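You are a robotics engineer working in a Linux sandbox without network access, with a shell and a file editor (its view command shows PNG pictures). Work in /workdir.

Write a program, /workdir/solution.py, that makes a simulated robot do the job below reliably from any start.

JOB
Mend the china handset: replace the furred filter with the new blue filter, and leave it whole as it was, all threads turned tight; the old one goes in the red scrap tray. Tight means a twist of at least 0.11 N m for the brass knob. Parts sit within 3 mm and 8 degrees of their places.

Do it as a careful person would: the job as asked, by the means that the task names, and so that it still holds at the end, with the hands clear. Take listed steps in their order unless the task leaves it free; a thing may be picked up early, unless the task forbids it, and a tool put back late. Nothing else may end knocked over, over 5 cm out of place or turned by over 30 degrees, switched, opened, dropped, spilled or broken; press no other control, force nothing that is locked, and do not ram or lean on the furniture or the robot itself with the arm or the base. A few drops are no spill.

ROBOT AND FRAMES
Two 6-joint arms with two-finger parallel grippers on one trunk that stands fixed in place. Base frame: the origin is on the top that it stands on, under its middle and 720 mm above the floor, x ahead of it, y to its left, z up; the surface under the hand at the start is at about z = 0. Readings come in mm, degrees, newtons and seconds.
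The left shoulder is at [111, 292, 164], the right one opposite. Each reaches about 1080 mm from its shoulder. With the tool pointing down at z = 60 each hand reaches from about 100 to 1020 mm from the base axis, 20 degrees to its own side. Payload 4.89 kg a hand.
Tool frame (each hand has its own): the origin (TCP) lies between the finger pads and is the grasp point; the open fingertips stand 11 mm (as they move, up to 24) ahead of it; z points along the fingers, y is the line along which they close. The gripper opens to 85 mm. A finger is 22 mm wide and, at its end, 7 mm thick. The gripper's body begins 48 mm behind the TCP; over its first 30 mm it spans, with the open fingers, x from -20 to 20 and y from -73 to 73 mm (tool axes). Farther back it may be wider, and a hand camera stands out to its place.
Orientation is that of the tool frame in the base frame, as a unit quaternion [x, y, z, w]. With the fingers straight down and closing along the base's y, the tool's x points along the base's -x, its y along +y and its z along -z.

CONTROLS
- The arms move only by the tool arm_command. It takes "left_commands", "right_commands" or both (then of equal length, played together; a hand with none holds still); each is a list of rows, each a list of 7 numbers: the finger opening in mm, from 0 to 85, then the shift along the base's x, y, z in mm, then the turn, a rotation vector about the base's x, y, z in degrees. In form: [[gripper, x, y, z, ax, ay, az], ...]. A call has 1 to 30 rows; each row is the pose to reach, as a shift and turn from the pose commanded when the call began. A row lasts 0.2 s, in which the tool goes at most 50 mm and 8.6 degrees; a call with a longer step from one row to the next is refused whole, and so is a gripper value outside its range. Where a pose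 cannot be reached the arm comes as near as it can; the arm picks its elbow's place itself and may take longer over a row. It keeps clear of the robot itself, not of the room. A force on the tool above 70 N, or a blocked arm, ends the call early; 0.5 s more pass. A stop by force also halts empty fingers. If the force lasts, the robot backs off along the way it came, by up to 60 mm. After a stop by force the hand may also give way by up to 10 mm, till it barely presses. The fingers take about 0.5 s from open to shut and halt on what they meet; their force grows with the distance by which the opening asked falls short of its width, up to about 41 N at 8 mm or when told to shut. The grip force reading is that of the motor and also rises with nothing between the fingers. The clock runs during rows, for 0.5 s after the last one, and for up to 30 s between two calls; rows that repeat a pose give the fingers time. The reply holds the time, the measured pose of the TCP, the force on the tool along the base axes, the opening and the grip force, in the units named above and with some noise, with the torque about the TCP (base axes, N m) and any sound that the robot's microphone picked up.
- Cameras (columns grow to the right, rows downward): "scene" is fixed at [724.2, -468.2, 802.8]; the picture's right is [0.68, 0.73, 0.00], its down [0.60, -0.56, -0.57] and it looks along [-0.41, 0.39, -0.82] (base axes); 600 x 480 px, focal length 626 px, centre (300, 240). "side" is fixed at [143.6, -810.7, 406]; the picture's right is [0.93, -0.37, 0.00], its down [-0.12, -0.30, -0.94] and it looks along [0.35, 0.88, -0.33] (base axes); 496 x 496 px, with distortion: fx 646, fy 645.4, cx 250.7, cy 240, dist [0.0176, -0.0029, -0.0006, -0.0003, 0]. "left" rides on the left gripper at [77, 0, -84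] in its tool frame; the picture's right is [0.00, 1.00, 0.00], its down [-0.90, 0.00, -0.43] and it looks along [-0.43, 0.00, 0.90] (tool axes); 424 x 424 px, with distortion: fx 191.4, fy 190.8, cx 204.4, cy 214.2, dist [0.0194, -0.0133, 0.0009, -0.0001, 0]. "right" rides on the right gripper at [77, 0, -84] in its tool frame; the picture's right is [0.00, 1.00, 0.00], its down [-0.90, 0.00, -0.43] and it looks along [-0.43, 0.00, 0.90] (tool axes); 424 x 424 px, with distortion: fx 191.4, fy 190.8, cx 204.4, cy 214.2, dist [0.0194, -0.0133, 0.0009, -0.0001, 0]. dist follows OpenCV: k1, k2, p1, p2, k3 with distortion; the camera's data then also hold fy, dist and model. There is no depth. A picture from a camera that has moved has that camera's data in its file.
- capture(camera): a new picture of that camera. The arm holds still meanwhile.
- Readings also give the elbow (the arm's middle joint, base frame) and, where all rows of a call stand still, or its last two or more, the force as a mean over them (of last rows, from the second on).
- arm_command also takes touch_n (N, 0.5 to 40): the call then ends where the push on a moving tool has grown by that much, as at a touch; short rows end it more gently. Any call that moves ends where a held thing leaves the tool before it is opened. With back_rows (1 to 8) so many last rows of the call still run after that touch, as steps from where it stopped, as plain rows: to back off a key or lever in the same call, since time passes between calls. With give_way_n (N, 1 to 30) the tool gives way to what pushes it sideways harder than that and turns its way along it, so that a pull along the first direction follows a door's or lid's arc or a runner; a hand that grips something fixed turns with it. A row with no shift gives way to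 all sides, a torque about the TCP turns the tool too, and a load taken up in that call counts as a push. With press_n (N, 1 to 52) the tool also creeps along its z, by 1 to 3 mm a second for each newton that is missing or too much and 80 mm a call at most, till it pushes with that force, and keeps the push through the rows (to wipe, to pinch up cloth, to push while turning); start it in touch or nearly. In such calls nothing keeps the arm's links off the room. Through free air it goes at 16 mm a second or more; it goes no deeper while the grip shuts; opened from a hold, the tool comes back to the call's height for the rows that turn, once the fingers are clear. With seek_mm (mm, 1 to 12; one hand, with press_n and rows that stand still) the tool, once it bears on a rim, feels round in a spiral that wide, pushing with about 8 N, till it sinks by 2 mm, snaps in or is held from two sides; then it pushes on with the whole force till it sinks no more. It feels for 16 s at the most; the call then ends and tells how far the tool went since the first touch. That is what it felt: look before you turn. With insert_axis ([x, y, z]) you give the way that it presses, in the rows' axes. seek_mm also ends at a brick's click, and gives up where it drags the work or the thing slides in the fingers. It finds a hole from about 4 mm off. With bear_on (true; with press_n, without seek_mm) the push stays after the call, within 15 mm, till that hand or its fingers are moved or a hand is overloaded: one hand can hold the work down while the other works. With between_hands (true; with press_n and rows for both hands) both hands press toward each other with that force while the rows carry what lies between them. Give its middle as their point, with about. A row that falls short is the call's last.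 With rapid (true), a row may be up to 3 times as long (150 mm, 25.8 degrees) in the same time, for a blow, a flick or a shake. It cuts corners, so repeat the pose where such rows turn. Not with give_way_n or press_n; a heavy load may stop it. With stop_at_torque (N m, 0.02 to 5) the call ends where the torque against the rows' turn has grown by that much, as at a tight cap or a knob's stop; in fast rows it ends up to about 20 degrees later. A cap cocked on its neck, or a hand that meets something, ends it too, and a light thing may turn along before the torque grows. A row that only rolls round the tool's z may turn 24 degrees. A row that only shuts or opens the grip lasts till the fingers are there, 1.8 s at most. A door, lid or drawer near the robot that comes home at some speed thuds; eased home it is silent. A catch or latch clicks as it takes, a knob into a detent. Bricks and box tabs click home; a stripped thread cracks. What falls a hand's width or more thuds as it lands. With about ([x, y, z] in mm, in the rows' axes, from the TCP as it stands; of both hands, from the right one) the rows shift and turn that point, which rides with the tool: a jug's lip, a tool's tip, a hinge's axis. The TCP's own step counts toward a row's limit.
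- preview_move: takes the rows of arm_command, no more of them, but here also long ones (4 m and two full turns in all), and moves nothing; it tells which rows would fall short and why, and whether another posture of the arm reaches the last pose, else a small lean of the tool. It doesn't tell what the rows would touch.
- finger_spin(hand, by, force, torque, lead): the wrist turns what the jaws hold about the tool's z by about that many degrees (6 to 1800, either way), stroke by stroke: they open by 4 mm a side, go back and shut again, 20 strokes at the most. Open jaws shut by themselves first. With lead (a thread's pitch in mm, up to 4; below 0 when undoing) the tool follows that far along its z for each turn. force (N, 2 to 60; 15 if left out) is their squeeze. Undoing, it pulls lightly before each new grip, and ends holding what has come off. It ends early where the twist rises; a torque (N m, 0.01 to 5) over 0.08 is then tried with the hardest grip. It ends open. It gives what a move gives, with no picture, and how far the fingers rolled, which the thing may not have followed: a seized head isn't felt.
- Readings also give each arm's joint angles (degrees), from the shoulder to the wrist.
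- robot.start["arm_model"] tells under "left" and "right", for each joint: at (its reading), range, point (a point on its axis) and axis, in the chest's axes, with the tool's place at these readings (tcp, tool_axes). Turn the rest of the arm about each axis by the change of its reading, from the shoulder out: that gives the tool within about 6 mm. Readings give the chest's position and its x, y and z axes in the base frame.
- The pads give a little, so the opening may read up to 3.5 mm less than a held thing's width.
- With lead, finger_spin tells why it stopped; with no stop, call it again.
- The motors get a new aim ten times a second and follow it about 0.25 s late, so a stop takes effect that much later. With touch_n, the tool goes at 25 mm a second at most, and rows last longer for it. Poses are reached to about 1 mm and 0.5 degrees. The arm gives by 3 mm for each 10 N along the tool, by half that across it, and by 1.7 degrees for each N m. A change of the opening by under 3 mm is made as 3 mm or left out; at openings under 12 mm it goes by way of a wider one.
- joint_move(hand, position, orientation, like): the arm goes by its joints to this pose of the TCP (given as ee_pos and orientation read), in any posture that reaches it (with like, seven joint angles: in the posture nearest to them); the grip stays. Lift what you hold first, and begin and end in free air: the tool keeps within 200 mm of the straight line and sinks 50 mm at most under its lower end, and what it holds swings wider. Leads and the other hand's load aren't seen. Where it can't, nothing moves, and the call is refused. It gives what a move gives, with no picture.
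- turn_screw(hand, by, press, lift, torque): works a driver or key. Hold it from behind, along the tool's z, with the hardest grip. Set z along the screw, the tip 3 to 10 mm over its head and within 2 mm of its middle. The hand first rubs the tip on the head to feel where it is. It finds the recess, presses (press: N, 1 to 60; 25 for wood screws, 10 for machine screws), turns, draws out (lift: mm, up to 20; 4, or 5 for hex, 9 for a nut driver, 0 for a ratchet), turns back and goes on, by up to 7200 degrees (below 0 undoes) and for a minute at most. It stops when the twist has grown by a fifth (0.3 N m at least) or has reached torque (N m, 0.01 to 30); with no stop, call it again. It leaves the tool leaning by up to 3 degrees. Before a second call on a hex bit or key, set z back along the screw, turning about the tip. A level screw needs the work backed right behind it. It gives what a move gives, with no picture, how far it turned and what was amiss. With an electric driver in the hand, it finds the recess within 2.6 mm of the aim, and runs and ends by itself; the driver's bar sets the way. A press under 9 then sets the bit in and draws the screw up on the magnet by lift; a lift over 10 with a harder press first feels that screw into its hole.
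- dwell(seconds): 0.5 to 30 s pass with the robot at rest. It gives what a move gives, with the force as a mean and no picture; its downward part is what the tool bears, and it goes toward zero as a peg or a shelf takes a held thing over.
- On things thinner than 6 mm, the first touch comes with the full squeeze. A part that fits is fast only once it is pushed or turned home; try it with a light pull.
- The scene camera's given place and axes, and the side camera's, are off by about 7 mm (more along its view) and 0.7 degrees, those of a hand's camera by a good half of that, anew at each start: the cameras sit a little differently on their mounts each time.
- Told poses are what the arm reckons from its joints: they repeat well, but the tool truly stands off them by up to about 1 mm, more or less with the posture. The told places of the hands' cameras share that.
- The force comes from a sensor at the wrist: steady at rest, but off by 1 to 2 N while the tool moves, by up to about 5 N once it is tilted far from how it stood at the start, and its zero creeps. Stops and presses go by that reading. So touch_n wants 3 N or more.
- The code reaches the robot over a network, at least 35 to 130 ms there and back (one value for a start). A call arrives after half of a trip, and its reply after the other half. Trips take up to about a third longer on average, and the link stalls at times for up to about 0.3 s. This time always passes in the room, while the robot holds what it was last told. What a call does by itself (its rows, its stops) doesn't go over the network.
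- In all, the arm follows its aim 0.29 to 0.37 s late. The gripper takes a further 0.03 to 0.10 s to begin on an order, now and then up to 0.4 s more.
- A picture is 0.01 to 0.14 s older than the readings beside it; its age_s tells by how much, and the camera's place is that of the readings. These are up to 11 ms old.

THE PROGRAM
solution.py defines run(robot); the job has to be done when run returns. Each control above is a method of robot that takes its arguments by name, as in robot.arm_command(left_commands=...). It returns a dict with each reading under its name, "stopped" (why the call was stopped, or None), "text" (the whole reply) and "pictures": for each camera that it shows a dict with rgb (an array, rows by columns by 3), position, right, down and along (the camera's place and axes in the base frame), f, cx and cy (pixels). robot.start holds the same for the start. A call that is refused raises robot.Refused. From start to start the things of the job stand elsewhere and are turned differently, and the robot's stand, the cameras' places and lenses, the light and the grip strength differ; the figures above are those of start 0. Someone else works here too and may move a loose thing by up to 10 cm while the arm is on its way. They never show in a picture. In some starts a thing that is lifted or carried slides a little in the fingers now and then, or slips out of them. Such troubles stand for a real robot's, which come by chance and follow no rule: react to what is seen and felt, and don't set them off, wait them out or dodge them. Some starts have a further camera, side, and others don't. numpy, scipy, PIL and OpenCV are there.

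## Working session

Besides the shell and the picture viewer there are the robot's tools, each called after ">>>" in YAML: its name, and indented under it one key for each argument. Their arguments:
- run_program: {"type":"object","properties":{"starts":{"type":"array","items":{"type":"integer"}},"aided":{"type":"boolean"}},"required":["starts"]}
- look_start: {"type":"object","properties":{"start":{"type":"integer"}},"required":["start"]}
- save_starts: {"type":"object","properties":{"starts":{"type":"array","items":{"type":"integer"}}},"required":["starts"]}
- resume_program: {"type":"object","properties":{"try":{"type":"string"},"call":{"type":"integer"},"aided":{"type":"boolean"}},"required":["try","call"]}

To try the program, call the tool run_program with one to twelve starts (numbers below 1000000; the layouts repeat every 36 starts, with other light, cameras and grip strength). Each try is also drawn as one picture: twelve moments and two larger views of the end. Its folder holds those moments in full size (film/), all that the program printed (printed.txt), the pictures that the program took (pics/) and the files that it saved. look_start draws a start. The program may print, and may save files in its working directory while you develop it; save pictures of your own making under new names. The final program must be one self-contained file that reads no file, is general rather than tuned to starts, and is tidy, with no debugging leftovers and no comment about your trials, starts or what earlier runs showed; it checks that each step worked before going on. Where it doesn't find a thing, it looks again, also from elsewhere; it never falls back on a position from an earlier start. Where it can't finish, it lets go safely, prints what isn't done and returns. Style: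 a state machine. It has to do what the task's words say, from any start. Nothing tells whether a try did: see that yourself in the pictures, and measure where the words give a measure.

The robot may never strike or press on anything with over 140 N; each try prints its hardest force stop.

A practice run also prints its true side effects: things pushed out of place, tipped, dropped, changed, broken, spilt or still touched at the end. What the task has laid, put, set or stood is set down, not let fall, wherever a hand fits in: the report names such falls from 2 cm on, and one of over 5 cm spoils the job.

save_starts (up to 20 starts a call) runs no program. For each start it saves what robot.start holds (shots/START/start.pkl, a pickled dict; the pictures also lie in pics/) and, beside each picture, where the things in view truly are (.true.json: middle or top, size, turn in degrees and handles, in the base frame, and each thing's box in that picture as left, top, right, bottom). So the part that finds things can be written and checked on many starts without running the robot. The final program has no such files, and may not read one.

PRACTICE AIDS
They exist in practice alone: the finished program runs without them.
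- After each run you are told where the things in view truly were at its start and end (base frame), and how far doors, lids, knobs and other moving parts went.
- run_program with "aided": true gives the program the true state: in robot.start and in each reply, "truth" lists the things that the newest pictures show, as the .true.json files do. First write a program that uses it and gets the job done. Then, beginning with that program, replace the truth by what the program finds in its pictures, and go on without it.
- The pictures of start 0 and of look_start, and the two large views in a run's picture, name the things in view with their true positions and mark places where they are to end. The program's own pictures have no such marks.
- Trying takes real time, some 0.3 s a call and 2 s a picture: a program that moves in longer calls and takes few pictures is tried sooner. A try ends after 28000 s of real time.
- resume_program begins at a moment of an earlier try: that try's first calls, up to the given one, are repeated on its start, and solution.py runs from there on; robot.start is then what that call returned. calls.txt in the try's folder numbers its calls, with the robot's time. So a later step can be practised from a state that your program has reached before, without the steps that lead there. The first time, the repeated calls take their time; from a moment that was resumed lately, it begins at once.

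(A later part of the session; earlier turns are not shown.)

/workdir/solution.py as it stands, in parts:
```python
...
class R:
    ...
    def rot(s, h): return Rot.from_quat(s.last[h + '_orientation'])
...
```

```bash
cd /workdir; cat > dev/g_motion.py <<'E'
import math, pickle
import cv2
import numpy as np
from scipy.spatial.transform import Rotation

DOWN = Rotation.from_quat([0, 1, 0, 0])
UP = np.array([0., 0., 1.])
BASES = {'left': np.array([60., 420.]), 'right': np.array([60., -420.])}
def heading(d): return np.array([math.cos(math.radians(d)), math.sin(math.radians(d)), 0.])
def attitude(yaw=0., lean=0., toward=None):
    return np.array([yaw, *(lean * heading((yaw if toward is None else toward) + 90)[:2])])
def rotation(att):
    return Rotation.from_rotvec([att[1], att[2], 0], degrees=True) * Rotation.from_euler('z', att[0], degrees=True) * DOWN
def tool_axis(att): return rotation(att).apply(UP)
def reach_of_tips(w): return math.sqrt(57.5 ** 2 - (w / 2 - 5.5) ** 2) - 33
def at(p, z): return np.array([p[0], p[1], z], float)

class Arm:
    def __init__(self, robot, side):
        self.robot, self.side = robot, side
        self.read(robot.start); self.sync()
        self.opening = min(85., self.width)
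    def read(self, reply):
        get = lambda key: reply[f'{self.side}_{key}']
        self.pos = np.array(get('ee_pos'), float)
        self.rot = Rotation.from_quat(get('orientation'))
        self.force, self.torque = np.array(get('contact_force')), np.array(get('torque'))
        self.width, self.squeeze, self.joints = get('gripper_width'), get('grasp_force'), get('joint angles')
        self.stopped = reply.get('stopped'); self.reply = reply
    def measured_attitude(self):
        tilt = Rotation.align_vectors([-self.rot.apply(UP)], [UP])[0]
        yaw = (tilt.inv() * self.rot * DOWN.inv()).as_rotvec(degrees=True)[2]
        rough = (self.joints[6] - self.joints[0]) * (1 if self.side == 'left' else -1)
        return np.array([yaw + 360 * round((rough - yaw) / 360), *tilt.as_rotvec(degrees=True)[:2]])
    def sync(self):
        self.aim, self.att = self.pos.copy(), self.measured_attitude()
    def row(self, pos, att):
        turn = (rotation(att) * rotation(self.att).inv()).as_rotvec(degrees=True)
        return [float(v) for v in (self.opening, *(pos - self.aim), *turn)]
    def can_reach(self, *poses):
        reply = self.robot.preview_move(**{self.side + '_commands': [self.row(*p) for p in poses]})
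        return 'fall short' not in reply['text']
    def go(self, *points, att=None, step=45., rest=1, **guards):
        att = self.att if att is None else att
        path, pos, now = [], self.aim, self.att
        for point in points:
            turn = np.linalg.norm(att - now)
            n = max(1, math.ceil(np.linalg.norm(point - pos) / step), math.ceil(turn / 8))
            path += [(pos + (point - pos) * k / n, now + (att - now) * k / n) for k in range(1, n + 1)]
            pos, now = point, att
        while path:
            size = 20 if np.abs(self.att - att).max() > 150 else 30 - rest
            part, path = path[:size], path[size:]
            rows = [self.row(*p) for p in part]
            self.read(self.robot.arm_command(**{self.side + '_commands': rows + rows[-1:] * rest}, **guards))
            if self.stopped or np.linalg.norm(self.pos - part[-1][0]) > 3:
                print('   !', self.side, self.stopped, self.pos, np.round(part[-1][0],1), self.force)
                self.sync()
                return False
            self.aim = part[-1][0] + 0.2 * (self.pos - part[-1][0])
            self.att = part[-1][1]
        return True
    def fingers(self, opening):
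        self.opening = opening
        self.go(self.aim, rest=2)
E
cat > dev/gather.py <<'E'
NAMES={'knob':'brass knob','rose':'spray rose','black':'black nozzle disc','green':'green swirl disc','old':'furred filter','new':'blue filter','body':'china handset body','white':'white spares tray','red':'scrap'}
PART={'knob':(20,14.5,57),'rose':(58,31,26),'black':(50,9,44),'green':(47,9,35),'old':(44,9,26),'new':(44,9,26)}
def run(robot):
    L,Rr=Arm(robot,'left'),Arm(robot,'right')
    T={}; cnt=[0]
    def upd(o):
        for t in o.get('truth',[]):
            for k,n in NAMES.items():
                if t['name']==n:
                    T[k]=t
    def C(k): return np.array(T[k].get('centre',T[k].get('top')),float)
    def pic(arm,tag,cam=None):
        cam=cam or arm.side
        o=robot.capture(camera=cam); upd(o); arm.read(o); cnt[0]+=1
        pickle.dump({'pic':o['pictures'][cam],'read':{k:v for k,v in o.items() if k!='pictures'},'T':dict(T)},open(f'{cnt[0]:03d}_{tag}.pkl','wb'))
    def held(arm,k,tag):
        pic(arm,f'{tag}_{k}')
        print(f'  held {k} {tag} t={arm.reply["time"]}',np.round(arm.rot.inv().apply(C(k)-arm.pos),1),'tilt',T[k]['tilt'],'w',arm.width,arm.squeeze)
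        return arm.width>PART[k][0]-6
    upd(robot.start)
    Rr.go(at(Rr.aim,max(Rr.aim[2],320))-[60,0,0]) 
    if L.aim[1]<100:
        L.go(np.array([340,120,300.]),att=attitude()); Rr.go(np.array([340,-320,300.]),att=attitude())
    else:
        Rr.go(np.array([340,-320,300.]),att=attitude()); L.go(np.array([340,120,300.]),att=attitude())
    pic(L,'surveyL'); pic(Rr,'surveyR')
    first={k:C(k) for k in T}
    def moved(tag):
        for k in first:
            if np.linalg.norm(C(k)-first[k])>4 and k in('new','body','white','red'): print('  MOVED',tag,k,first[k],C(k)); first[k]=C(k)
    H=C('rose')
    L.go(at(H+[60,0,0],220)); pic(L,'cal0'); moved('cal0'); H=C('rose')
    for i,(yaw,z,off) in enumerate(((-90,105,20),(0,105,0),(90,105,20))):
        L.go(at(H+heading(yaw)*off,z),att=attitude(yaw)); pic(L,f'cal{i+1}'); moved('cal'); H=C('rose')
    L.go(at(H,130),att=attitude())
    a=T['body']['yaw']; P=at(H+heading(a)*132,13.5)
    Rr.opening=38
    for out in (0,8,15,22):
        att=attitude(a+180,15,a)+[0,*attitude(0,out,a+90)[1:]]; ax=tool_axis(att); rot=rotation(att)
        low=min(rot.apply([i,j,reach_of_tips(38)-reach_of_tips(27)])[2] for i in(-11,11) for j in(-26,26))
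        depth=min(6,(13.5+low-1.5)/-ax[2])
        G=P+ax*(depth-reach_of_tips(27))
        if Rr.can_reach((G-ax*80,att),(G+ax*8,att)): break
    print('hold out',out,'depth',round(depth,1))
    Rr.go(G-ax*80,att=att); pic(Rr,'hold0'); Rr.go(G,step=20,touch_n=8); Rr.fingers(0); print('handle',Rr.width,Rr.squeeze,Rr.force)
    pic(L,'held_scene','scene')
    def spots():
        H=C('rose'); used=[]; out=[]
        w=T['white']; b=np.radians(w['yaw']); Rm=np.array([[np.cos(b),np.sin(b)],[-np.sin(b),np.cos(b)]])
        cands=sorted([(x,y) for x in range(100,200,10) for y in range(-40,260,10)]+[(x,y) for x in range(-120,-90,10) for y in range(-20,100,10) if H[0]+x>175],key=lambda p:np.hypot(*p))
        for c in cands:
            p=H[:2]+c
            q=np.abs(Rm@(p-C('white')[:2]))-[70,60]
            if np.hypot(*np.maximum(q,0))<58 or np.linalg.norm(p-C('new')[:2])<90 or np.linalg.norm(p-BASES['left'])<270: continue
            if all(abs(p[0]-u[0])>=75 or abs(p[1]-u[1])>=100 for u in out): out.append(p)
        return out
    def fetch(arm,k,att=None):
        d,h,_=PART[k]
        for tries in range(4):
            if att is None: att=attitude()
            ax=tool_axis(att)
            c=C(k); arm.opening=d+(7 if k=='new' else 13)
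            arm.go(at(arm.aim,max(arm.aim[2],105)),at(c,105),att=att) if tries==0 else arm.go(at(c,105))
            arm.go(at(c,c[2]+h/2)-ax*50); pic(arm,'look_'+k); moved('look')
            if np.linalg.norm(C(k)-c)>6: print('  MOVED look',k,c,C(k)); continue
            c=C(k); lift=(10 if k=='rose' else 1.2)+11*abs(math.sin(math.radians(np.hypot(*att[1:]))))
            arm.go(at(c,c[2]-h/2+lift)-ax*reach_of_tips(d),step=8,touch_n=6)
            if k=='knob' and c[2]>40: return
            arm.fingers(0)
            if held(arm,k,'grip'): return
            print('  MISSED',k,c,C(k)); arm.fingers(d+13); arm.go(at(arm.aim,105))
    def rise(arm,k):
        arm.go(arm.aim+UP*(76-(C(k)[2]-PART[k][1]/2)),step=10); return held(arm,k,'lift')
    def put(arm,k,p,floor=0,att=None):
        d,h,_=PART[k]
        arm.go(at(p,arm.aim[2]),att=att)
        if not held(arm,k,'over'): return
        arm.go(arm.aim-UP*(T[k]['foot_top_z'][0]-floor-8)); held(arm,k,'low')
        arm.go(arm.aim-UP*14,step=2.5,touch_n=4)
        arm.fingers(d+13); arm.go(at(arm.aim,105)); pic(arm,'put_'+k); print('  put',k,C(k),T[k]['tilt'])
    fetch(L,'knob')
    for i in range(4):
        L.read(robot.finger_spin(hand='left',by=-1800,force=30,lead=-1)); L.sync()
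        print('undo',L.stopped,L.reply.get('fingers rolled'),L.pos,L.width)
        if L.stopped: break
    L.opening=0; held(L,'knob','off'); rise(L,'knob'); L.go(L.aim,att=attitude())
    S=spots(); print('spots',[tuple(int(v) for v in s-C('rose')[:2]) for s in S])
    put(L,'knob',S.pop(0))
    for k in('rose','black','green','old'):
        fetch(L,k); H=C(k); rise(L,k); put(L,k,S.pop(0))
    for k in('new','green','black','rose','knob'):
        d,h,seat=PART[k]; att=attitude()
        if k=='new':
            L.go(at(C('white')+[77,0,0],150),att=attitude()); pic(L,'tray'); moved('tray')
            w=T['white']; b=np.radians(w['yaw']); Rm=np.array([[np.cos(b),np.sin(b)],[-np.sin(b),np.cos(b)]])
            def plan():
                best=(-99,None,0)
                for y in range(-100,101,10):
                    Pts=np.array([C(k)+heading(y+90)*i+heading(y)*j for i in(-32.5,-25,25,32.5) for j in(-11,0,11)])[:,:2]
                    q=np.abs((Pts-C('white')[:2])@Rm.T)-[68.5,58.5]
                    sd=np.hypot(*np.maximum(q,0).T)+np.minimum(q.max(1),0); cl=max(sd.min(),-sd.max())-1.5
                    for l in(0,5,10,15,20):
                        at_=attitude(y,l); W=C(k)-tool_axis(at_)*262
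                        if np.linalg.norm(W[:2]-BASES['left'])>=260:
                            sc=min(cl,8)-l*.2-abs(y)*.01
                            if sc>best[0]: best=(sc,at_,cl)
                return best
            sc,att,cl=plan(); print('plan',att,cl)
            if cl<3:
                c=C(k); o=np.degrees(np.arctan2(*(c[:2]-BASES['left'])[::-1])); a2=attitude(o,0 if np.linalg.norm(c[:2]-BASES['left'])>262 else 10)
                u=at(C('white')-c,0); u/=np.linalg.norm(u)
                L.opening=0; L.go(at(c,105),att=a2); L.go(at(c,18)-tool_axis(a2)*24); L.go(L.aim-UP*10,step=1.5,touch_n=3)
                print('drag',L.pos,L.force); L.go(L.aim+u*28,step=3,press_n=3); L.sync(); print(L.pos,L.force); L.go(at(L.aim,105)); pic(L,'dragged'); moved('drag')
                sc,att,cl=plan(); print('plan',att,cl)
        fetch(L,k,att); 
        if not rise(L,k): continue
        if k=='new' and not att[1:].any(): att=attitude()
        off=L.rot.inv().apply(C(k)-L.pos)
        L.go(at(H,76+h/2)+heading(att[0])*(15 if k=='knob' else 35)-rotation(att).apply(off),att=att)
        if not held(L,k,'aim'): continue
        by=T['body']['yaw']; Hn=C('body')-heading(by)*72
        L.go(L.aim+at(H-C(k),0),step=15)
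        held(L,k,'above')
        if k=='knob': break
        L.go(L.aim-UP*(T[k]['foot_top_z'][0]-seat+3),step=3,touch_n=5)
        held(L,k,'seat'); print('  seat',k,C(k))
        L.fingers(d+13); L.go(at(L.aim,110)); pic(L,'on_'+k); H=C(k) if abs(C(k)[2]-seat-h/2)<2 else H
    L.go(L.aim-UP*20,step=1.5,touch_n=4); held(L,'knob','seat'); print(C('knob'))
    for i in range(5):
        L.read(robot.finger_spin(hand='left',by=1440,force=25,lead=1,torque=0.2)); L.sync()
        print('do',L.stopped,L.reply.get('fingers rolled'),L.pos,L.width)
        if L.stopped: break
    L.opening=34; L.go(at(L.aim,110)); L.go(L.aim,att=attitude()); pic(L,'done')
    L.go(at(L.aim,250),np.array([340,260,280.]))
    Rr.fingers(40); Rr.go(Rr.aim-tool_axis(Rr.att)*100); Rr.go(at(Rr.aim,150)+[40,0,0],att=attitude())
    fetch(Rr,'old'); rise(Rr,'old')
    p=C('red'); dv=p[:2]-BASES['right']; o=np.degrees(np.arctan2(dv[1],dv[0])); p=p+heading(o)*20
    l=max(0,math.degrees(math.asin(min(1,(262-np.linalg.norm(dv)-20)/262)))) if np.linalg.norm(dv)<262 else 0
    att=attitude(o if l else 0,l); print('red lean',l)
    Rr.go(at(C('rose')+[110,-200,0],Rr.aim[2]))
    put(Rr,'old',p-tool_axis(att)*18,4,att)
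    Rr.go(np.array([340,-320,300.]),att=attitude()); pic(Rr,'endR'); pic(L,'endL')
    print({k:(C(k).tolist(),T[k].get('tilt'),T[k]['yaw']) for k in T})
E
cat dev/g_motion.py dev/gather.py > solution.py
```

```text
(no output)
```

>>> run_program:
  starts: [14,4]
  aided: true

```text
start 14: the program crashed; ended at 5 s after 4 calls; force stops 0; side effects: none; picture: runs/013_start14/film.png
truly, at the start (base frame, mm): china handset body middle [298.0, -30.0, 33.0], turned -90.0 degrees; blue filter middle [290.0, 256.0, 9.0], turned 157.0 degrees; spray rose middle [298.0, 42.0, 42.0], turned -90.0 degrees; brass knob middle [298.0, 42.0, 64.0], turned -90.0 degrees; scrap top [334.0, -339.0, 4.0], turned -124.0 degrees; cleaning sponge middle [650.0, 130.0, 277.0]; tile sponge middle [650.0, 10.0, 277.0]; bathroom cleaner spray middle [661.0, 250.0, 374.0], turned -180.0 degrees; bathroom cleaner trigger middle [693.0, 250.0, 437.0], turned to -0.0 degrees (shut 0.0, open 22.0); handset leaflet middle [580.0, -334.0, 133.0], turned -96.0 degrees; glass cleaner spray middle [661.0, 380.0, 374.0], turned -180.0 degrees; glass cleaner trigger middle [693.0, 380.0, 437.0], turned to -0.0 degrees (shut 0.0, open 22.0); red scrap tray middle [334.0, -339.0, 8.0], turned -124.0 degrees; white spares tray middle [321.0, 212.0, 8.0], turned -91.0 degrees
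truly, at the end (base frame, mm): china handset body middle [298.0, -30.0, 33.0], turned -90.0 degrees; blue filter middle [290.0, 256.0, 9.0], turned 157.0 degrees; spray rose middle [298.0, 42.0, 42.0], turned -90.0 degrees; brass knob middle [298.0, 42.0, 64.0], turned -90.0 degrees; scrap top [334.0, -339.0, 4.0], turned -124.0 degrees; red scrap tray middle [334.0, -339.0, 8.0], turned -124.0 degrees; white spares tray middle [321.0, 212.0, 8.0], turned -91.0 degrees; cleaning sponge middle [650.0, 130.0, 277.0]; handset leaflet middle [580.0, -334.0, 133.0], turned -96.0 degrees; tile sponge middle [650.0, 10.0, 277.0]; bathroom cleaner spray middle [661.0, 250.0, 374.0], turned -180.0 degrees; bathroom cleaner trigger middle [693.0, 250.0, 437.0], turned to -0.0 degrees (shut 0.0, open 22.0); glass cleaner spray middle [661.0, 380.0, 374.0], turned -180.0 degrees
truly, parts that move: bathroom cleaner trigger turns from 0 (shut) to 22 (open) degrees: -0 at the start, -0 to -0 on the way, -0 at the end; glass cleaner trigger turns from 0 (shut) to 22 (open) degrees: -0 at the start, -0 to -0 on the way, -0 at the end
Traceback (most recent call last):
  File "solution.py", line 91, in run
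    pic(L,'surveyL'); pic(Rr,'surveyR')
    ~~~^^^^^^^^^^^^^
  File "solution.py", line 79, in pic
    o=robot.capture(camera=cam); upd(o); arm.read(o); cnt[0]+=1
                                         ~~~~~~~~^^^
  File "solution.py", line 25, in read
    self.pos = np.array(get('ee_pos'), float)
                        ~~~^^^^^^^^^^
  File "solution.py", line 24, in <lambda>
    get = lambda key: reply[f'{self.side}_{key}']
                      ~~~~~^^^^^^^^^^^^^^^^^^^^^^
KeyError: 'left_ee_pos'

start 4: the program crashed; ended at 5 s after 4 calls; force stops 0; side effects: none; picture: runs/013_start4/film.png
truly, at the start (base frame, mm): china handset body middle [198.0, -130.0, 33.0], turned -90.0 degrees; blue filter middle [146.0, 157.0, 5.0], turned 165.0 degrees; spray rose middle [198.0, -58.0, 42.0], turned -90.0 degrees; brass knob middle [198.0, -58.0, 64.0], turned -90.0 degrees; scrap top [248.0, -433.0, 4.0], turned -97.0 degrees; tile sponge middle [550.0, -90.0, 277.0]; cleaning sponge middle [550.0, 30.0, 277.0]; bathroom cleaner spray middle [561.0, 150.0, 374.0], turned -180.0 degrees; handset leaflet middle [485.0, -403.0, 133.0], turned -88.0 degrees; glass cleaner spray middle [561.0, 280.0, 374.0], turned -180.0 degrees; red scrap tray middle [248.0, -433.0, 8.0], turned -97.0 degrees; white spares tray middle [255.0, 135.0, 8.0], turned -90.0 degrees
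truly, at the end (base frame, mm): china handset body middle [198.0, -130.0, 33.0], turned -90.0 degrees; blue filter middle [146.0, 157.0, 5.0], turned 165.0 degrees; spray rose middle [198.0, -58.0, 42.0], turned -90.0 degrees; brass knob middle [198.0, -58.0, 64.0], turned -90.0 degrees; scrap top [248.0, -433.0, 4.0], turned -97.0 degrees; bathroom cleaner spray middle [561.0, 150.0, 374.0], turned -180.0 degrees; cleaning sponge middle [550.0, 30.0, 277.0]; glass cleaner spray middle [561.0, 280.0, 374.0], turned -180.0 degrees; handset leaflet middle [485.0, -403.0, 133.0], turned -88.0 degrees; tile sponge middle [550.0, -90.0, 277.0]; white spares tray middle [255.0, 135.0, 8.0], turned -90.0 degrees; glass cleaner trigger middle [593.0, 280.0, 437.0], turned to -0.0 degrees (shut 0.0, open 22.0); red scrap tray middle [248.0, -433.0, 8.0], turned -97.0 degrees
truly, parts that move: glass cleaner trigger turns from 0 (shut) to 22 (open) degrees: -0 at the start, -0 to -0 on the way, -0 at the end
Traceback (most recent call last):
  File "solution.py", line 91, in run
    pic(L,'surveyL'); pic(Rr,'surveyR')
    ~~~^^^^^^^^^^^^^
  File "solution.py", line 79, in pic
    o=robot.capture(camera=cam); upd(o); arm.read(o); cnt[0]+=1
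                                         ~~~~~~~~^^^
  File "solution.py", line 25, in read
    self.pos = np.array(get('ee_pos'), float)
                        ~~~^^^^^^^^^^
  File "solution.py", line 24, in <lambda>
    get = lambda key: reply[f'{self.side}_{key}']
                      ~~~~~^^^^^^^^^^^^^^^^^^^^^^
KeyError: 'left_ee_pos'
```

```bash
cd /workdir; ls; ls dev runs; cat dev/g_motion.py; cat dev/gather.py
```

```text
dev
ov.py
pics
runs
shots
solution.py
start0
dev:
base.py
cam.py
e1.py
e10.py
e2.py
e3.py
e4.py
e5.py
e6.py
e7.py
e8.py
e9.py
g_motion.py
gather.py
mont.py

runs:
003_start0
004_start0
005_start0
006_start0
007_start0
008_start0
009_start0
010_start0
011_start0
012_start4
013_start14
013_start4
import math, pickle
import cv2
import numpy as np
from scipy.spatial.transform import Rotation

DOWN = Rotation.from_quat([0, 1, 0, 0])
UP = np.array([0., 0., 1.])
BASES = {'left': np.array([60., 420.]), 'right': np.array([60., -420.])}
def heading(d): return np.array([math.cos(math.radians(d)), math.sin(math.radians(d)), 0.])
def attitude(yaw=0., lean=0., toward=None):
    return np.array([yaw, *(lean * heading((yaw if toward is None else toward) + 90)[:2])])
def rotation(att):
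    return Rotation.from_rotvec([att[1], att[2], 0], degrees=True) * Rotation.from_euler('z', att[0], degrees=True) * DOWN
def tool_axis(att): return rotation(att).apply(UP)
def reach_of_tips(w): return math.sqrt(57.5 ** 2 - (w / 2 - 5.5) ** 2) - 33
def at(p, z): return np.array([p[0], p[1], z], float)

class Arm:
    def __init__(self, robot, side):
        self.robot, self.side = robot, side
        self.read(robot.start); self.sync()
        self.opening = min(85., self.width)
    def read(self, reply):
        get = lambda key: reply[f'{self.side}_{key}']
        self.pos = np.array(get('ee_pos'), float)
        self.rot = Rotation.from_quat(get('orientation'))
        self.force, self.torque = np.array(get('contact_force')), np.array(get('torque'))
        self.width, self.squeeze, self.joints = get('gripper_width'), get('grasp_force'), get('joint angles')
        self.stopped = reply.get('stopped'); self.reply = reply
    def measured_attitude(self):
        tilt = Rotation.align_vectors([-self.rot.apply(UP)], [UP])[0]
        yaw = (tilt.inv() * self.rot * DOWN.inv()).as_rotvec(degrees=True)[2]
        rough = (self.joints[6] - self.joints[0]) * (1 if self.side == 'left' else -1)
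        return np.array([yaw + 360 * round((rough - yaw) / 360), *tilt.as_rotvec(degrees=True)[:2]])
    def sync(self):
        self.aim, self.att = self.pos.copy(), self.measured_attitude()
    def row(self, pos, att):
        turn = (rotation(att) * rotation(self.att).inv()).as_rotvec(degrees=True)
        return [float(v) for v in (self.opening, *(pos - self.aim), *turn)]
    def can_reach(self, *poses):
        reply = self.robot.preview_move(**{self.side + '_commands': [self.row(*p) for p in poses]})
        return 'fall short' not in reply['text']
    def go(self, *points, att=None, step=45., rest=1, **guards):
        att = self.att if att is None else att
        path, pos, now = [], self.aim, self.att
        for point in points:
            turn = np.linalg.norm(att - now)
            n = max(1, math.ceil(np.linalg.norm(point - pos) / step), math.ceil(turn / 8))
            path += [(pos + (point - pos) * k / n, now + (att - now) * k / n) for k in range(1, n + 1)]
            pos, now = point, att
        while path:
            size = 20 if np.abs(self.att - att).max() > 150 else 30 - rest
            part, path = path[:size], path[size:]
            rows = [self.row(*p) for p in part]
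            self.read(self.robot.arm_command(**{self.side + '_commands': rows + rows[-1:] * rest}, **guards))
            if self.stopped or np.linalg.norm(self.pos - part[-1][0]) > 3:
                print('   !', self.side, self.stopped, self.pos, np.round(part[-1][0],1), self.force)
                self.sync()
                return False
            self.aim = part[-1][0] + 0.2 * (self.pos - part[-1][0])
            self.att = part[-1][1]
        return True
    def fingers(self, opening):
        self.opening = opening
        self.go(self.aim, rest=2)
NAMES={'knob':'brass knob','rose':'spray rose','black':'black nozzle disc','green':'green swirl disc','old':'furred filter','new':'blue filter','body':'china handset body','white':'white spares tray','red':'scrap'}
PART={'knob':(20,14.5,57),'rose':(58,31,26),'black':(50,9,44),'green':(47,9,35),'old':(44,9,26),'new':(44,9,26)}
def run(robot):
    L,Rr=Arm(robot,'left'),Arm(robot,'right')
    T={}; cnt=[0]
    def upd(o):
        for t in o.get('truth',[]):
            for k,n in NAMES.items():
                if t['name']==n:
                    T[k]=t
    def C(k): return np.array(T[k].get('centre',T[k].get('top')),float)
    def pic(arm,tag,cam=None):
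        cam=cam or arm.side
        o=robot.capture(camera=cam); upd(o); arm.read(o); cnt[0]+=1
        pickle.dump({'pic':o['pictures'][cam],'read':{k:v for k,v in o.items() if k!='pictures'},'T':dict(T)},open(f'{cnt[0]:03d}_{tag}.pkl','wb'))
    def held(arm,k,tag):
        pic(arm,f'{tag}_{k}')
        print(f'  held {k} {tag} t={arm.reply["time"]}',np.round(arm.rot.inv().apply(C(k)-arm.pos),1),'tilt',T[k]['tilt'],'w',arm.width,arm.squeeze)
        return arm.width>PART[k][0]-6
    upd(robot.start)
    Rr.go(at(Rr.aim,max(Rr.aim[2],320))-[60,0,0]) 
    if L.aim[1]<100:
        L.go(np.array([340,120,300.]),att=attitude()); Rr.go(np.array([340,-320,300.]),att=attitude())
    else:
        Rr.go(np.array([340,-320,300.]),att=attitude()); L.go(np.array([340,120,300.]),att=attitude())
    pic(L,'surveyL'); pic(Rr,'surveyR')
    first={k:C(k) for k in T}
    def moved(tag):
        for k in first:
            if np.linalg.norm(C(k)-first[k])>4 and k in('new','body','white','red'): print('  MOVED',tag,k,first[k],C(k)); first[k]=C(k)
    H=C('rose')
    L.go(at(H+[60,0,0],220)); pic(L,'cal0'); moved('cal0'); H=C('rose')
    for i,(yaw,z,off) in enumerate(((-90,105,20),(0,105,0),(90,105,20))):
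        L.go(at(H+heading(yaw)*off,z),att=attitude(yaw)); pic(L,f'cal{i+1}'); moved('cal'); H=C('rose')
    L.go(at(H,130),att=attitude())
    a=T['body']['yaw']; P=at(H+heading(a)*132,13.5)
    Rr.opening=38
    for out in (0,8,15,22):
        att=attitude(a+180,15,a)+[0,*attitude(0,out,a+90)[1:]]; ax=tool_axis(att); rot=rotation(att)
        low=min(rot.apply([i,j,reach_of_tips(38)-reach_of_tips(27)])[2] for i in(-11,11) for j in(-26,26))
        depth=min(6,(13.5+low-1.5)/-ax[2])
        G=P+ax*(depth-reach_of_tips(27))
        if Rr.can_reach((G-ax*80,att),(G+ax*8,att)): break
    print('hold out',out,'depth',round(depth,1))
    Rr.go(G-ax*80,att=att); pic(Rr,'hold0'); Rr.go(G,step=20,touch_n=8); Rr.fingers(0); print('handle',Rr.width,Rr.squeeze,Rr.force)
    pic(L,'held_scene','scene')
    def spots():
        H=C('rose'); used=[]; out=[]
        w=T['white']; b=np.radians(w['yaw']); Rm=np.array([[np.cos(b),np.sin(b)],[-np.sin(b),np.cos(b)]])
        cands=sorted([(x,y) for x in range(100,200,10) for y in range(-40,260,10)]+[(x,y) for x in range(-120,-90,10) for y in range(-20,100,10) if H[0]+x>175],key=lambda p:np.hypot(*p))
        for c in cands:
            p=H[:2]+c
            q=np.abs(Rm@(p-C('white')[:2]))-[70,60]
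            if np.hypot(*np.maximum(q,0))<58 or np.linalg.norm(p-C('new')[:2])<90 or np.linalg.norm(p-BASES['left'])<270: continue
            if all(abs(p[0]-u[0])>=75 or abs(p[1]-u[1])>=100 for u in out): out.append(p)
        return out
    def fetch(arm,k,att=None):
        d,h,_=PART[k]
        for tries in range(4):
            if att is None: att=attitude()
            ax=tool_axis(att)
            c=C(k); arm.opening=d+(7 if k=='new' else 13)
            arm.go(at(arm.aim,max(arm.aim[2],105)),at(c,105),att=att) if tries==0 else arm.go(at(c,105))
            arm.go(at(c,c[2]+h/2)-ax*50); pic(arm,'look_'+k); moved('look')
            if np.linalg.norm(C(k)-c)>6: print('  MOVED look',k,c,C(k)); continue
            c=C(k); lift=(10 if k=='rose' else 1.2)+11*abs(math.sin(math.radians(np.hypot(*att[1:]))))
            arm.go(at(c,c[2]-h/2+lift)-ax*reach_of_tips(d),step=8,touch_n=6)
            if k=='knob' and c[2]>40: return
            arm.fingers(0)
            if held(arm,k,'grip'): return
            print('  MISSED',k,c,C(k)); arm.fingers(d+13); arm.go(at(arm.aim,105))
    def rise(arm,k):
        arm.go(arm.aim+UP*(76-(C(k)[2]-PART[k][1]/2)),step=10); return held(arm,k,'lift')
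    def put(arm,k,p,floor=0,att=None):
        d,h,_=PART[k]
        arm.go(at(p,arm.aim[2]),att=att)
        if not held(arm,k,'over'): return
        arm.go(arm.aim-UP*(T[k]['foot_top_z'][0]-floor-8)); held(arm,k,'low')
        arm.go(arm.aim-UP*14,step=2.5,touch_n=4)
        arm.fingers(d+13); arm.go(at(arm.aim,105)); pic(arm,'put_'+k); print('  put',k,C(k),T[k]['tilt'])
    fetch(L,'knob')
    for i in range(4):
        L.read(robot.finger_spin(hand='left',by=-1800,force=30,lead=-1)); L.sync()
        print('undo',L.stopped,L.reply.get('fingers rolled'),L.pos,L.width)
        if L.stopped: break
    L.opening=0; held(L,'knob','off'); rise(L,'knob'); L.go(L.aim,att=attitude())
    S=spots(); print('spots',[tuple(int(v) for v in s-C('rose')[:2]) for s in S])
    put(L,'knob',S.pop(0))
    for k in('rose','black','green','old'):
        fetch(L,k); H=C(k); rise(L,k); put(L,k,S.pop(0))
    for k in('new','green','black','rose','knob'):
        d,h,seat=PART[k]; att=attitude()
        if k=='new':
            L.go(at(C('white')+[77,0,0],150),att=attitude()); pic(L,'tray'); moved('tray')
            w=T['white']; b=np.radians(w['yaw']); Rm=np.array([[np.cos(b),np.sin(b)],[-np.sin(b),np.cos(b)]])
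            def plan():
                best=(-99,None,0)
                for y in range(-100,101,10):
                    Pts=np.array([C(k)+heading(y+90)*i+heading(y)*j for i in(-32.5,-25,25,32.5) for j in(-11,0,11)])[:,:2]
                    q=np.abs((Pts-C('white')[:2])@Rm.T)-[68.5,58.5]
                    sd=np.hypot(*np.maximum(q,0).T)+np.minimum(q.max(1),0); cl=max(sd.min(),-sd.max())-1.5
                    for l in(0,5,10,15,20):
                        at_=attitude(y,l); W=C(k)-tool_axis(at_)*262
                        if np.linalg.norm(W[:2]-BASES['left'])>=260:
                            sc=min(cl,8)-l*.2-abs(y)*.01
                            if sc>best[0]: best=(sc,at_,cl)
                return best
            sc,att,cl=plan(); print('plan',att,cl)
            if cl<3:
                c=C(k); o=np.degrees(np.arctan2(*(c[:2]-BASES['left'])[::-1])); a2=attitude(o,0 if np.linalg.norm(c[:2]-BASES['left'])>262 else 10)
                u=at(C('white')-c,0); u/=np.linalg.norm(u)
                L.opening=0; L.go(at(c,105),att=a2); L.go(at(c,18)-tool_axis(a2)*24); L.go(L.aim-UP*10,step=1.5,touch_n=3)
                print('drag',L.pos,L.force); L.go(L.aim+u*28,step=3,press_n=3); L.sync(); print(L.pos,L.force); L.go(at(L.aim,105)); pic(L,'dragged'); moved('drag')
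                sc,att,cl=plan(); print('plan',att,cl)
        fetch(L,k,att); 
        if not rise(L,k): continue
        if k=='new' and not att[1:].any(): att=attitude()
        off=L.rot.inv().apply(C(k)-L.pos)
        L.go(at(H,76+h/2)+heading(att[0])*(15 if k=='knob' else 35)-rotation(att).apply(off),att=att)
        if not held(L,k,'aim'): continue
        by=T['body']['yaw']; Hn=C('body')-heading(by)*72
        L.go(L.aim+at(H-C(k),0),step=15)
        held(L,k,'above')
        if k=='knob': break
        L.go(L.aim-UP*(T[k]['foot_top_z'][0]-seat+3),step=3,touch_n=5)
        held(L,k,'seat'); print('  seat',k,C(k))
        L.fingers(d+13); L.go(at(L.aim,110)); pic(L,'on_'+k); H=C(k) if abs(C(k)[2]-seat-h/2)<2 else H
    L.go(L.aim-UP*20,step=1.5,touch_n=4); held(L,'knob','seat'); print(C('knob'))
    for i in range(5):
        L.read(robot.finger_spin(hand='left',by=1440,force=25,lead=1,torque=0.2)); L.sync()
        print('do',L.stopped,L.reply.get('fingers rolled'),L.pos,L.width)
        if L.stopped: break
    L.opening=34; L.go(at(L.aim,110)); L.go(L.aim,att=attitude()); pic(L,'done')
    L.go(at(L.aim,250),np.array([340,260,280.]))
    Rr.fingers(40); Rr.go(Rr.aim-tool_axis(Rr.att)*100); Rr.go(at(Rr.aim,150)+[40,0,0],att=attitude())
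    fetch(Rr,'old'); rise(Rr,'old')
    p=C('red'); dv=p[:2]-BASES['right']; o=np.degrees(np.arctan2(dv[1],dv[0])); p=p+heading(o)*20
    l=max(0,math.degrees(math.asin(min(1,(262-np.linalg.norm(dv)-20)/262)))) if np.linalg.norm(dv)<262 else 0
    att=attitude(o if l else 0,l); print('red lean',l)
    Rr.go(at(C('rose')+[110,-200,0],Rr.aim[2]))
    put(Rr,'old',p-tool_axis(att)*18,4,att)
    Rr.go(np.array([340,-320,300.]),att=attitude()); pic(Rr,'endR'); pic(L,'endL')
    print({k:(C(k).tolist(),T[k].get('tilt'),T[k]['yaw']) for k in T})
```

```bash
cd /workdir; cat dev/cam.py dev/mont.py dev/base.py; cat shots/0/pics/*left*.json | head -80
```

```text
import numpy as np, cv2, pickle
def project(p, X):
    X=np.asarray(X,float)-p['position']
    z=X@p['along']; x=X@p['right']/z; y=X@p['down']/z
    if 'dist' in p:
        k1,k2,p1,p2,k3=p['dist']; r2=x*x+y*y; g=1+r2*(k1+r2*(k2+r2*k3))
        x,y=x*g+2*p1*x*y+p2*(r2+2*x*x), y*g+p1*(r2+2*y*y)+2*p2*x*y
    return np.stack([p['cx']+p['f']*x,p['cy']+p.get('fy',p['f'])*y],-1)
def rect(p,c,z,half,res):
    g=np.arange(-half,half+1e-6,res)
    X,Y=np.meshgrid(c[0]+g,c[1]+g,indexing='ij')
    uv=project(p,np.stack([X,Y,np.full_like(X,z)],-1)).astype(np.float32)
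    return cv2.remap(p['rgb'],uv[...,0],uv[...,1],cv2.INTER_CUBIC)
def L(f): return pickle.load(open(f,'rb'))['pic']
import sys,glob,pickle
from PIL import Image,ImageDraw
def load(f):
    if f.endswith('.pkl'): return Image.fromarray(pickle.load(open(f,'rb'))['pic']['rgb'])
    return Image.open(f).convert('RGB')
out,cols,sc=sys.argv[1],int(sys.argv[2]),float(sys.argv[3])
fs=sys.argv[4:]
crop=None
if fs[0].startswith('crop='): crop=eval(fs.pop(0)[5:])
ims=[load(f) for f in fs]
if crop: ims=[i.crop(crop) for i in ims]
w=int(max(i.width for i in ims)*sc);h=int(max(i.height for i in ims)*sc)
W=Image.new('RGB',(w*cols,h*((len(ims)+cols-1)//cols)))
for k,(i,f) in enumerate(zip(ims,fs)):
    i=i.resize((int(i.width*sc),int(i.height*sc)),Image.LANCZOS); ImageDraw.Draw(i).text((3,3),f[-34:],fill='red')
    W.paste(i,(k%cols*w,k//cols*h))
W.save(out)
import numpy as np, cv2, math, pickle
from scipy.spatial.transform import Rotation as Rot
from PIL import Image

DOWN = Rot.from_quat([0, 1, 0, 0])
def down(yaw=0., pitch=0.):
    return Rot.from_euler('z', yaw, degrees=True) * Rot.from_euler('y', pitch, degrees=True) * DOWN

class R:
    def __init__(s, robot):
        s.r = robot; s.last = robot.start
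        s.grip = {h: min(85., robot.start[h + '_gripper_width']) for h in ('left', 'right')}
        s.n = 0
    def pos(s, h): return np.array(s.last[h + '_ee_pos'], float)
    def rot(s, h): return Rot.from_quat(s.last[h + '_orientation'])
    def upd(s, o, tag='', h=None):
        s.last = {**s.last, **o}
        hs = [h] if h else ['left', 'right']
        print(tag, 't', o.get('time'), 'stopped', o.get('stopped'), list(o.get('pictures', {})))
        for h in hs:
            print('   ', h, *[s.last.get(h + k) for k in ('_ee_pos', '_orientation', '_contact_force', '_torque', '_gripper_width', '_grasp_force', '_joint angles')])
        extra = [l for l in o['text'].split('\n') if not l.startswith(('left_', 'right_', 'time', 'chest'))]
        if extra: print('    >>', extra)
        return o
    def rows(s, h, p=None, r=None, g=None, step=40., astep=8.):
        d = np.zeros(3) if p is None else np.array(p, float) - s.pos(h)
        w = np.zeros(3) if r is None else (r * s.rot(h).inv()).as_rotvec(degrees=True)
        if g is not None: s.grip[h] = g
        n = max(1, math.ceil(np.linalg.norm(d) / step), math.ceil(np.linalg.norm(w) / astep))
        return [[s.grip[h], *(d * k / n), *(w * k / n)] for k in range(1, n + 1)]
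    def move(s, h, p=None, r=None, g=None, step=40., astep=8., hold=1, **kw):
        rows = s.rows(h, p, r, g, step, astep)
        rows = rows + [rows[-1]] * hold
        assert len(rows) <= 30, len(rows)
        return s.upd(s.r.arm_command(**{h + '_commands': [[float(x) for x in q] for q in rows]}, **kw), f'move {p} {kw}', h)
    def rel(s, h, d, **kw):
        return s.move(h, s.pos(h) + np.array(d), **kw)
    def cap(s, c, name=None):
        o = s.r.capture(camera=c)
        s.last = {**s.last, **o}
        p = o['pictures'][c]
        if name:
            pickle.dump({'pic': p, 'read': {k: v for k, v in o.items() if k != 'pictures'}}, open(name + '.pkl', 'wb'))
        return p
    def spin(s, h, **kw):
        o = s.upd(s.r.finger_spin(hand=h, **kw), f'spin {kw}', h)
        s.grip[h] = o[h + '_gripper_width']
        return o
    def truth(s, cam='left', name=None):
        s.cap(cam, name)
        for t in s.last.get('truth', []):
            if any(k in t['name'] for k in ('leaflet','spray b','cleaner','sponge','tray','scrap')): continue
            print('      T', {k: v for k, v in t.items() if k != 'box'})
def tip(w): return 11 + math.sqrt(57.5**2 - (w/2 - 5.5)**2) - 44
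def tr(r, name):
    for t in r.last['truth']:
        if t['name'] == name: return np.array(t['centre'])
def lean(yaw, toward, deg):
    """tool down at yaw, wrist leaning by deg toward the heading 'toward'"""
    a = np.radians(toward)
    return Rot.from_rotvec(np.array([-np.sin(a), np.cos(a), 0]) * deg, degrees=True) * down(yaw)
{"position": [428.0, 452.2, 406.4], "right": [0.0, 1.0, -0.0007], "down": [0.9022, 0.0003, 0.4314], "along": [0.4314, -0.0007, -0.9022], "f": 191.4, "cx": 204.4, "cy": 214.2, "fy": 190.8, "dist": [0.0194, -0.0133, 0.0009, -0.0001, 0], "model": "radial", "age_s": 0.128}{"time_s": 0.0, "things": [{"name": "china handset body", "centre": [298.0, 70.0, 33.0], "size": [208.0, 65.0, 66.0], "yaw": -90.0, "tilt": 0, "foot_top_z": [0.0, 66.0], "box": [-27, 7, 34, 63]}, {"name": "blue filter", "centre": [288.0, 397.0, 9.0], "size": [44.0, 44.0, 9.0], "yaw": 180.0, "tilt": 0, "foot_top_z": [4.0, 13.0], "box": [155, 6, 184, 45]}, {"name": "spray rose", "centre": [298.0, 142.0, 42.0], "size": [58.0, 58.0, 31.0], "yaw": -90.0, "tilt": 0, "foot_top_z": [26.0, 57.0], "box": [-27, 0, 26, 60]}, {"name": "brass knob", "centre": [298.0, 142.0, 64.0], "size": [20.0, 20.0, 14.0], "yaw": -90.0, "tilt": 0, "foot_top_z": [57.0, 72.0], "box": [-25, 15, -5, 38]}, {"name": "scrap", "top": [305.0, -176.0, 4.0], "size": [134.0, 114.0], "yaw": -110.0}, {"name": "glass cleaner spray", "centre": [661.0, 480.0, 374.0], "size": [102.0, 58.0, 228.0], "yaw": -180.0, "tilt": 0, "foot_top_z": [260.0, 488.0], "box": [207, 310, 265, 358]}, {"name": "bathroom cleaner spray", "centre": [661.0, 350.0, 374.0], "size": [102.0, 58.0, 228.0], "yaw": -180.0, "tilt": 0, "foot_top_z": [260.0, 488.0], "box": [25, 313, 146, 450]}, {"name": "tile sponge", "centre": [650.0, 110.0, 277.0], "corners":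 [[695.0, 143.0, 277.0], [601.0, 137.0, 277.0], [605.0, 77.0, 277.0], [699.0, 84.0, 277.0]], "top_z": 294.0}, {"name": "bathroom cleaner trigger", "centre": [693.0, 350.0, 437.0], "handles": [[696.0, 350.0, 428.0]], "moves": "turns", "axis": [0.0, 1.0, 0.0], "pivot": [690.0, 350.0, 463.0], "now": -0.0, "shut_open": [0.0, 22.0]}, {"name": "cleaning sponge", "centre": [650.0, 230.0, 277.0], "corners": [[697.0, 260.0, 277.0], [603.0, 260.0, 277.0], [603.0, 200.0, 277.0], [697.0, 200.0, 277.0]], "top_z": 294.0, "box": [-31, 304, 34, 367]}, {"name": "handset leaflet", "centre": [622.0, -180.0, 133.0], "size": [420.0, 193.0, 265.0], "yaw": -90.0, "tilt": 0, "foot_top_z": [0.0, 265.0], "box": [-32, 177, 41, 261]}, {"name": "white spares tray", "centre": [303.0, 352.0, 8.0], "size": [140.0, 120.0, 16.0], "yaw": -95.0, "tilt": 0, "foot_top_z": [0.0, 16.0], "box": [91, -19, 187, 87]}]}
```

```bash
cd /workdir; python3 - <<'E'
s=open('dev/gather.py').read()
s=s.replace("upd(o); arm.read(o); cnt[0]+=1","upd(o); cnt[0]+=1")
s=s.replace("'read':{k:v for k,v in o.items() if k!='pictures'}","'read':{k:v for k,v in arm.reply.items() if k!='pictures'},'cap':{k:v for k,v in o.items() if k!='pictures'}")
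open('dev/gather.py','w').write(s)
E
cat dev/g_motion.py dev/gather.py > solution.py; cat runs/013_start14/printed.txt | tail -20; python3 dev/mont.py /tmp/m.png 2 1 start0/pics/000_scene.png start0/pics/000_side.png start0/pics/000_left.png start0/pics/000_right.png
```

```text
Traceback (most recent call last):
  File "solution.py", line 91, in run
    pic(L,'surveyL'); pic(Rr,'surveyR')
    ~~~^^^^^^^^^^^^^
  File "solution.py", line 79, in pic
    o=robot.capture(camera=cam); upd(o); arm.read(o); cnt[0]+=1
                                         ~~~~~~~~^^^
  File "solution.py", line 25, in read
    self.pos = np.array(get('ee_pos'), float)
                        ~~~^^^^^^^^^^
  File "solution.py", line 24, in <lambda>
    get = lambda key: reply[f'{self.side}_{key}']
                      ~~~~~^^^^^^^^^^^^^^^^^^^^^^
KeyError: 'left_ee_pos'
```

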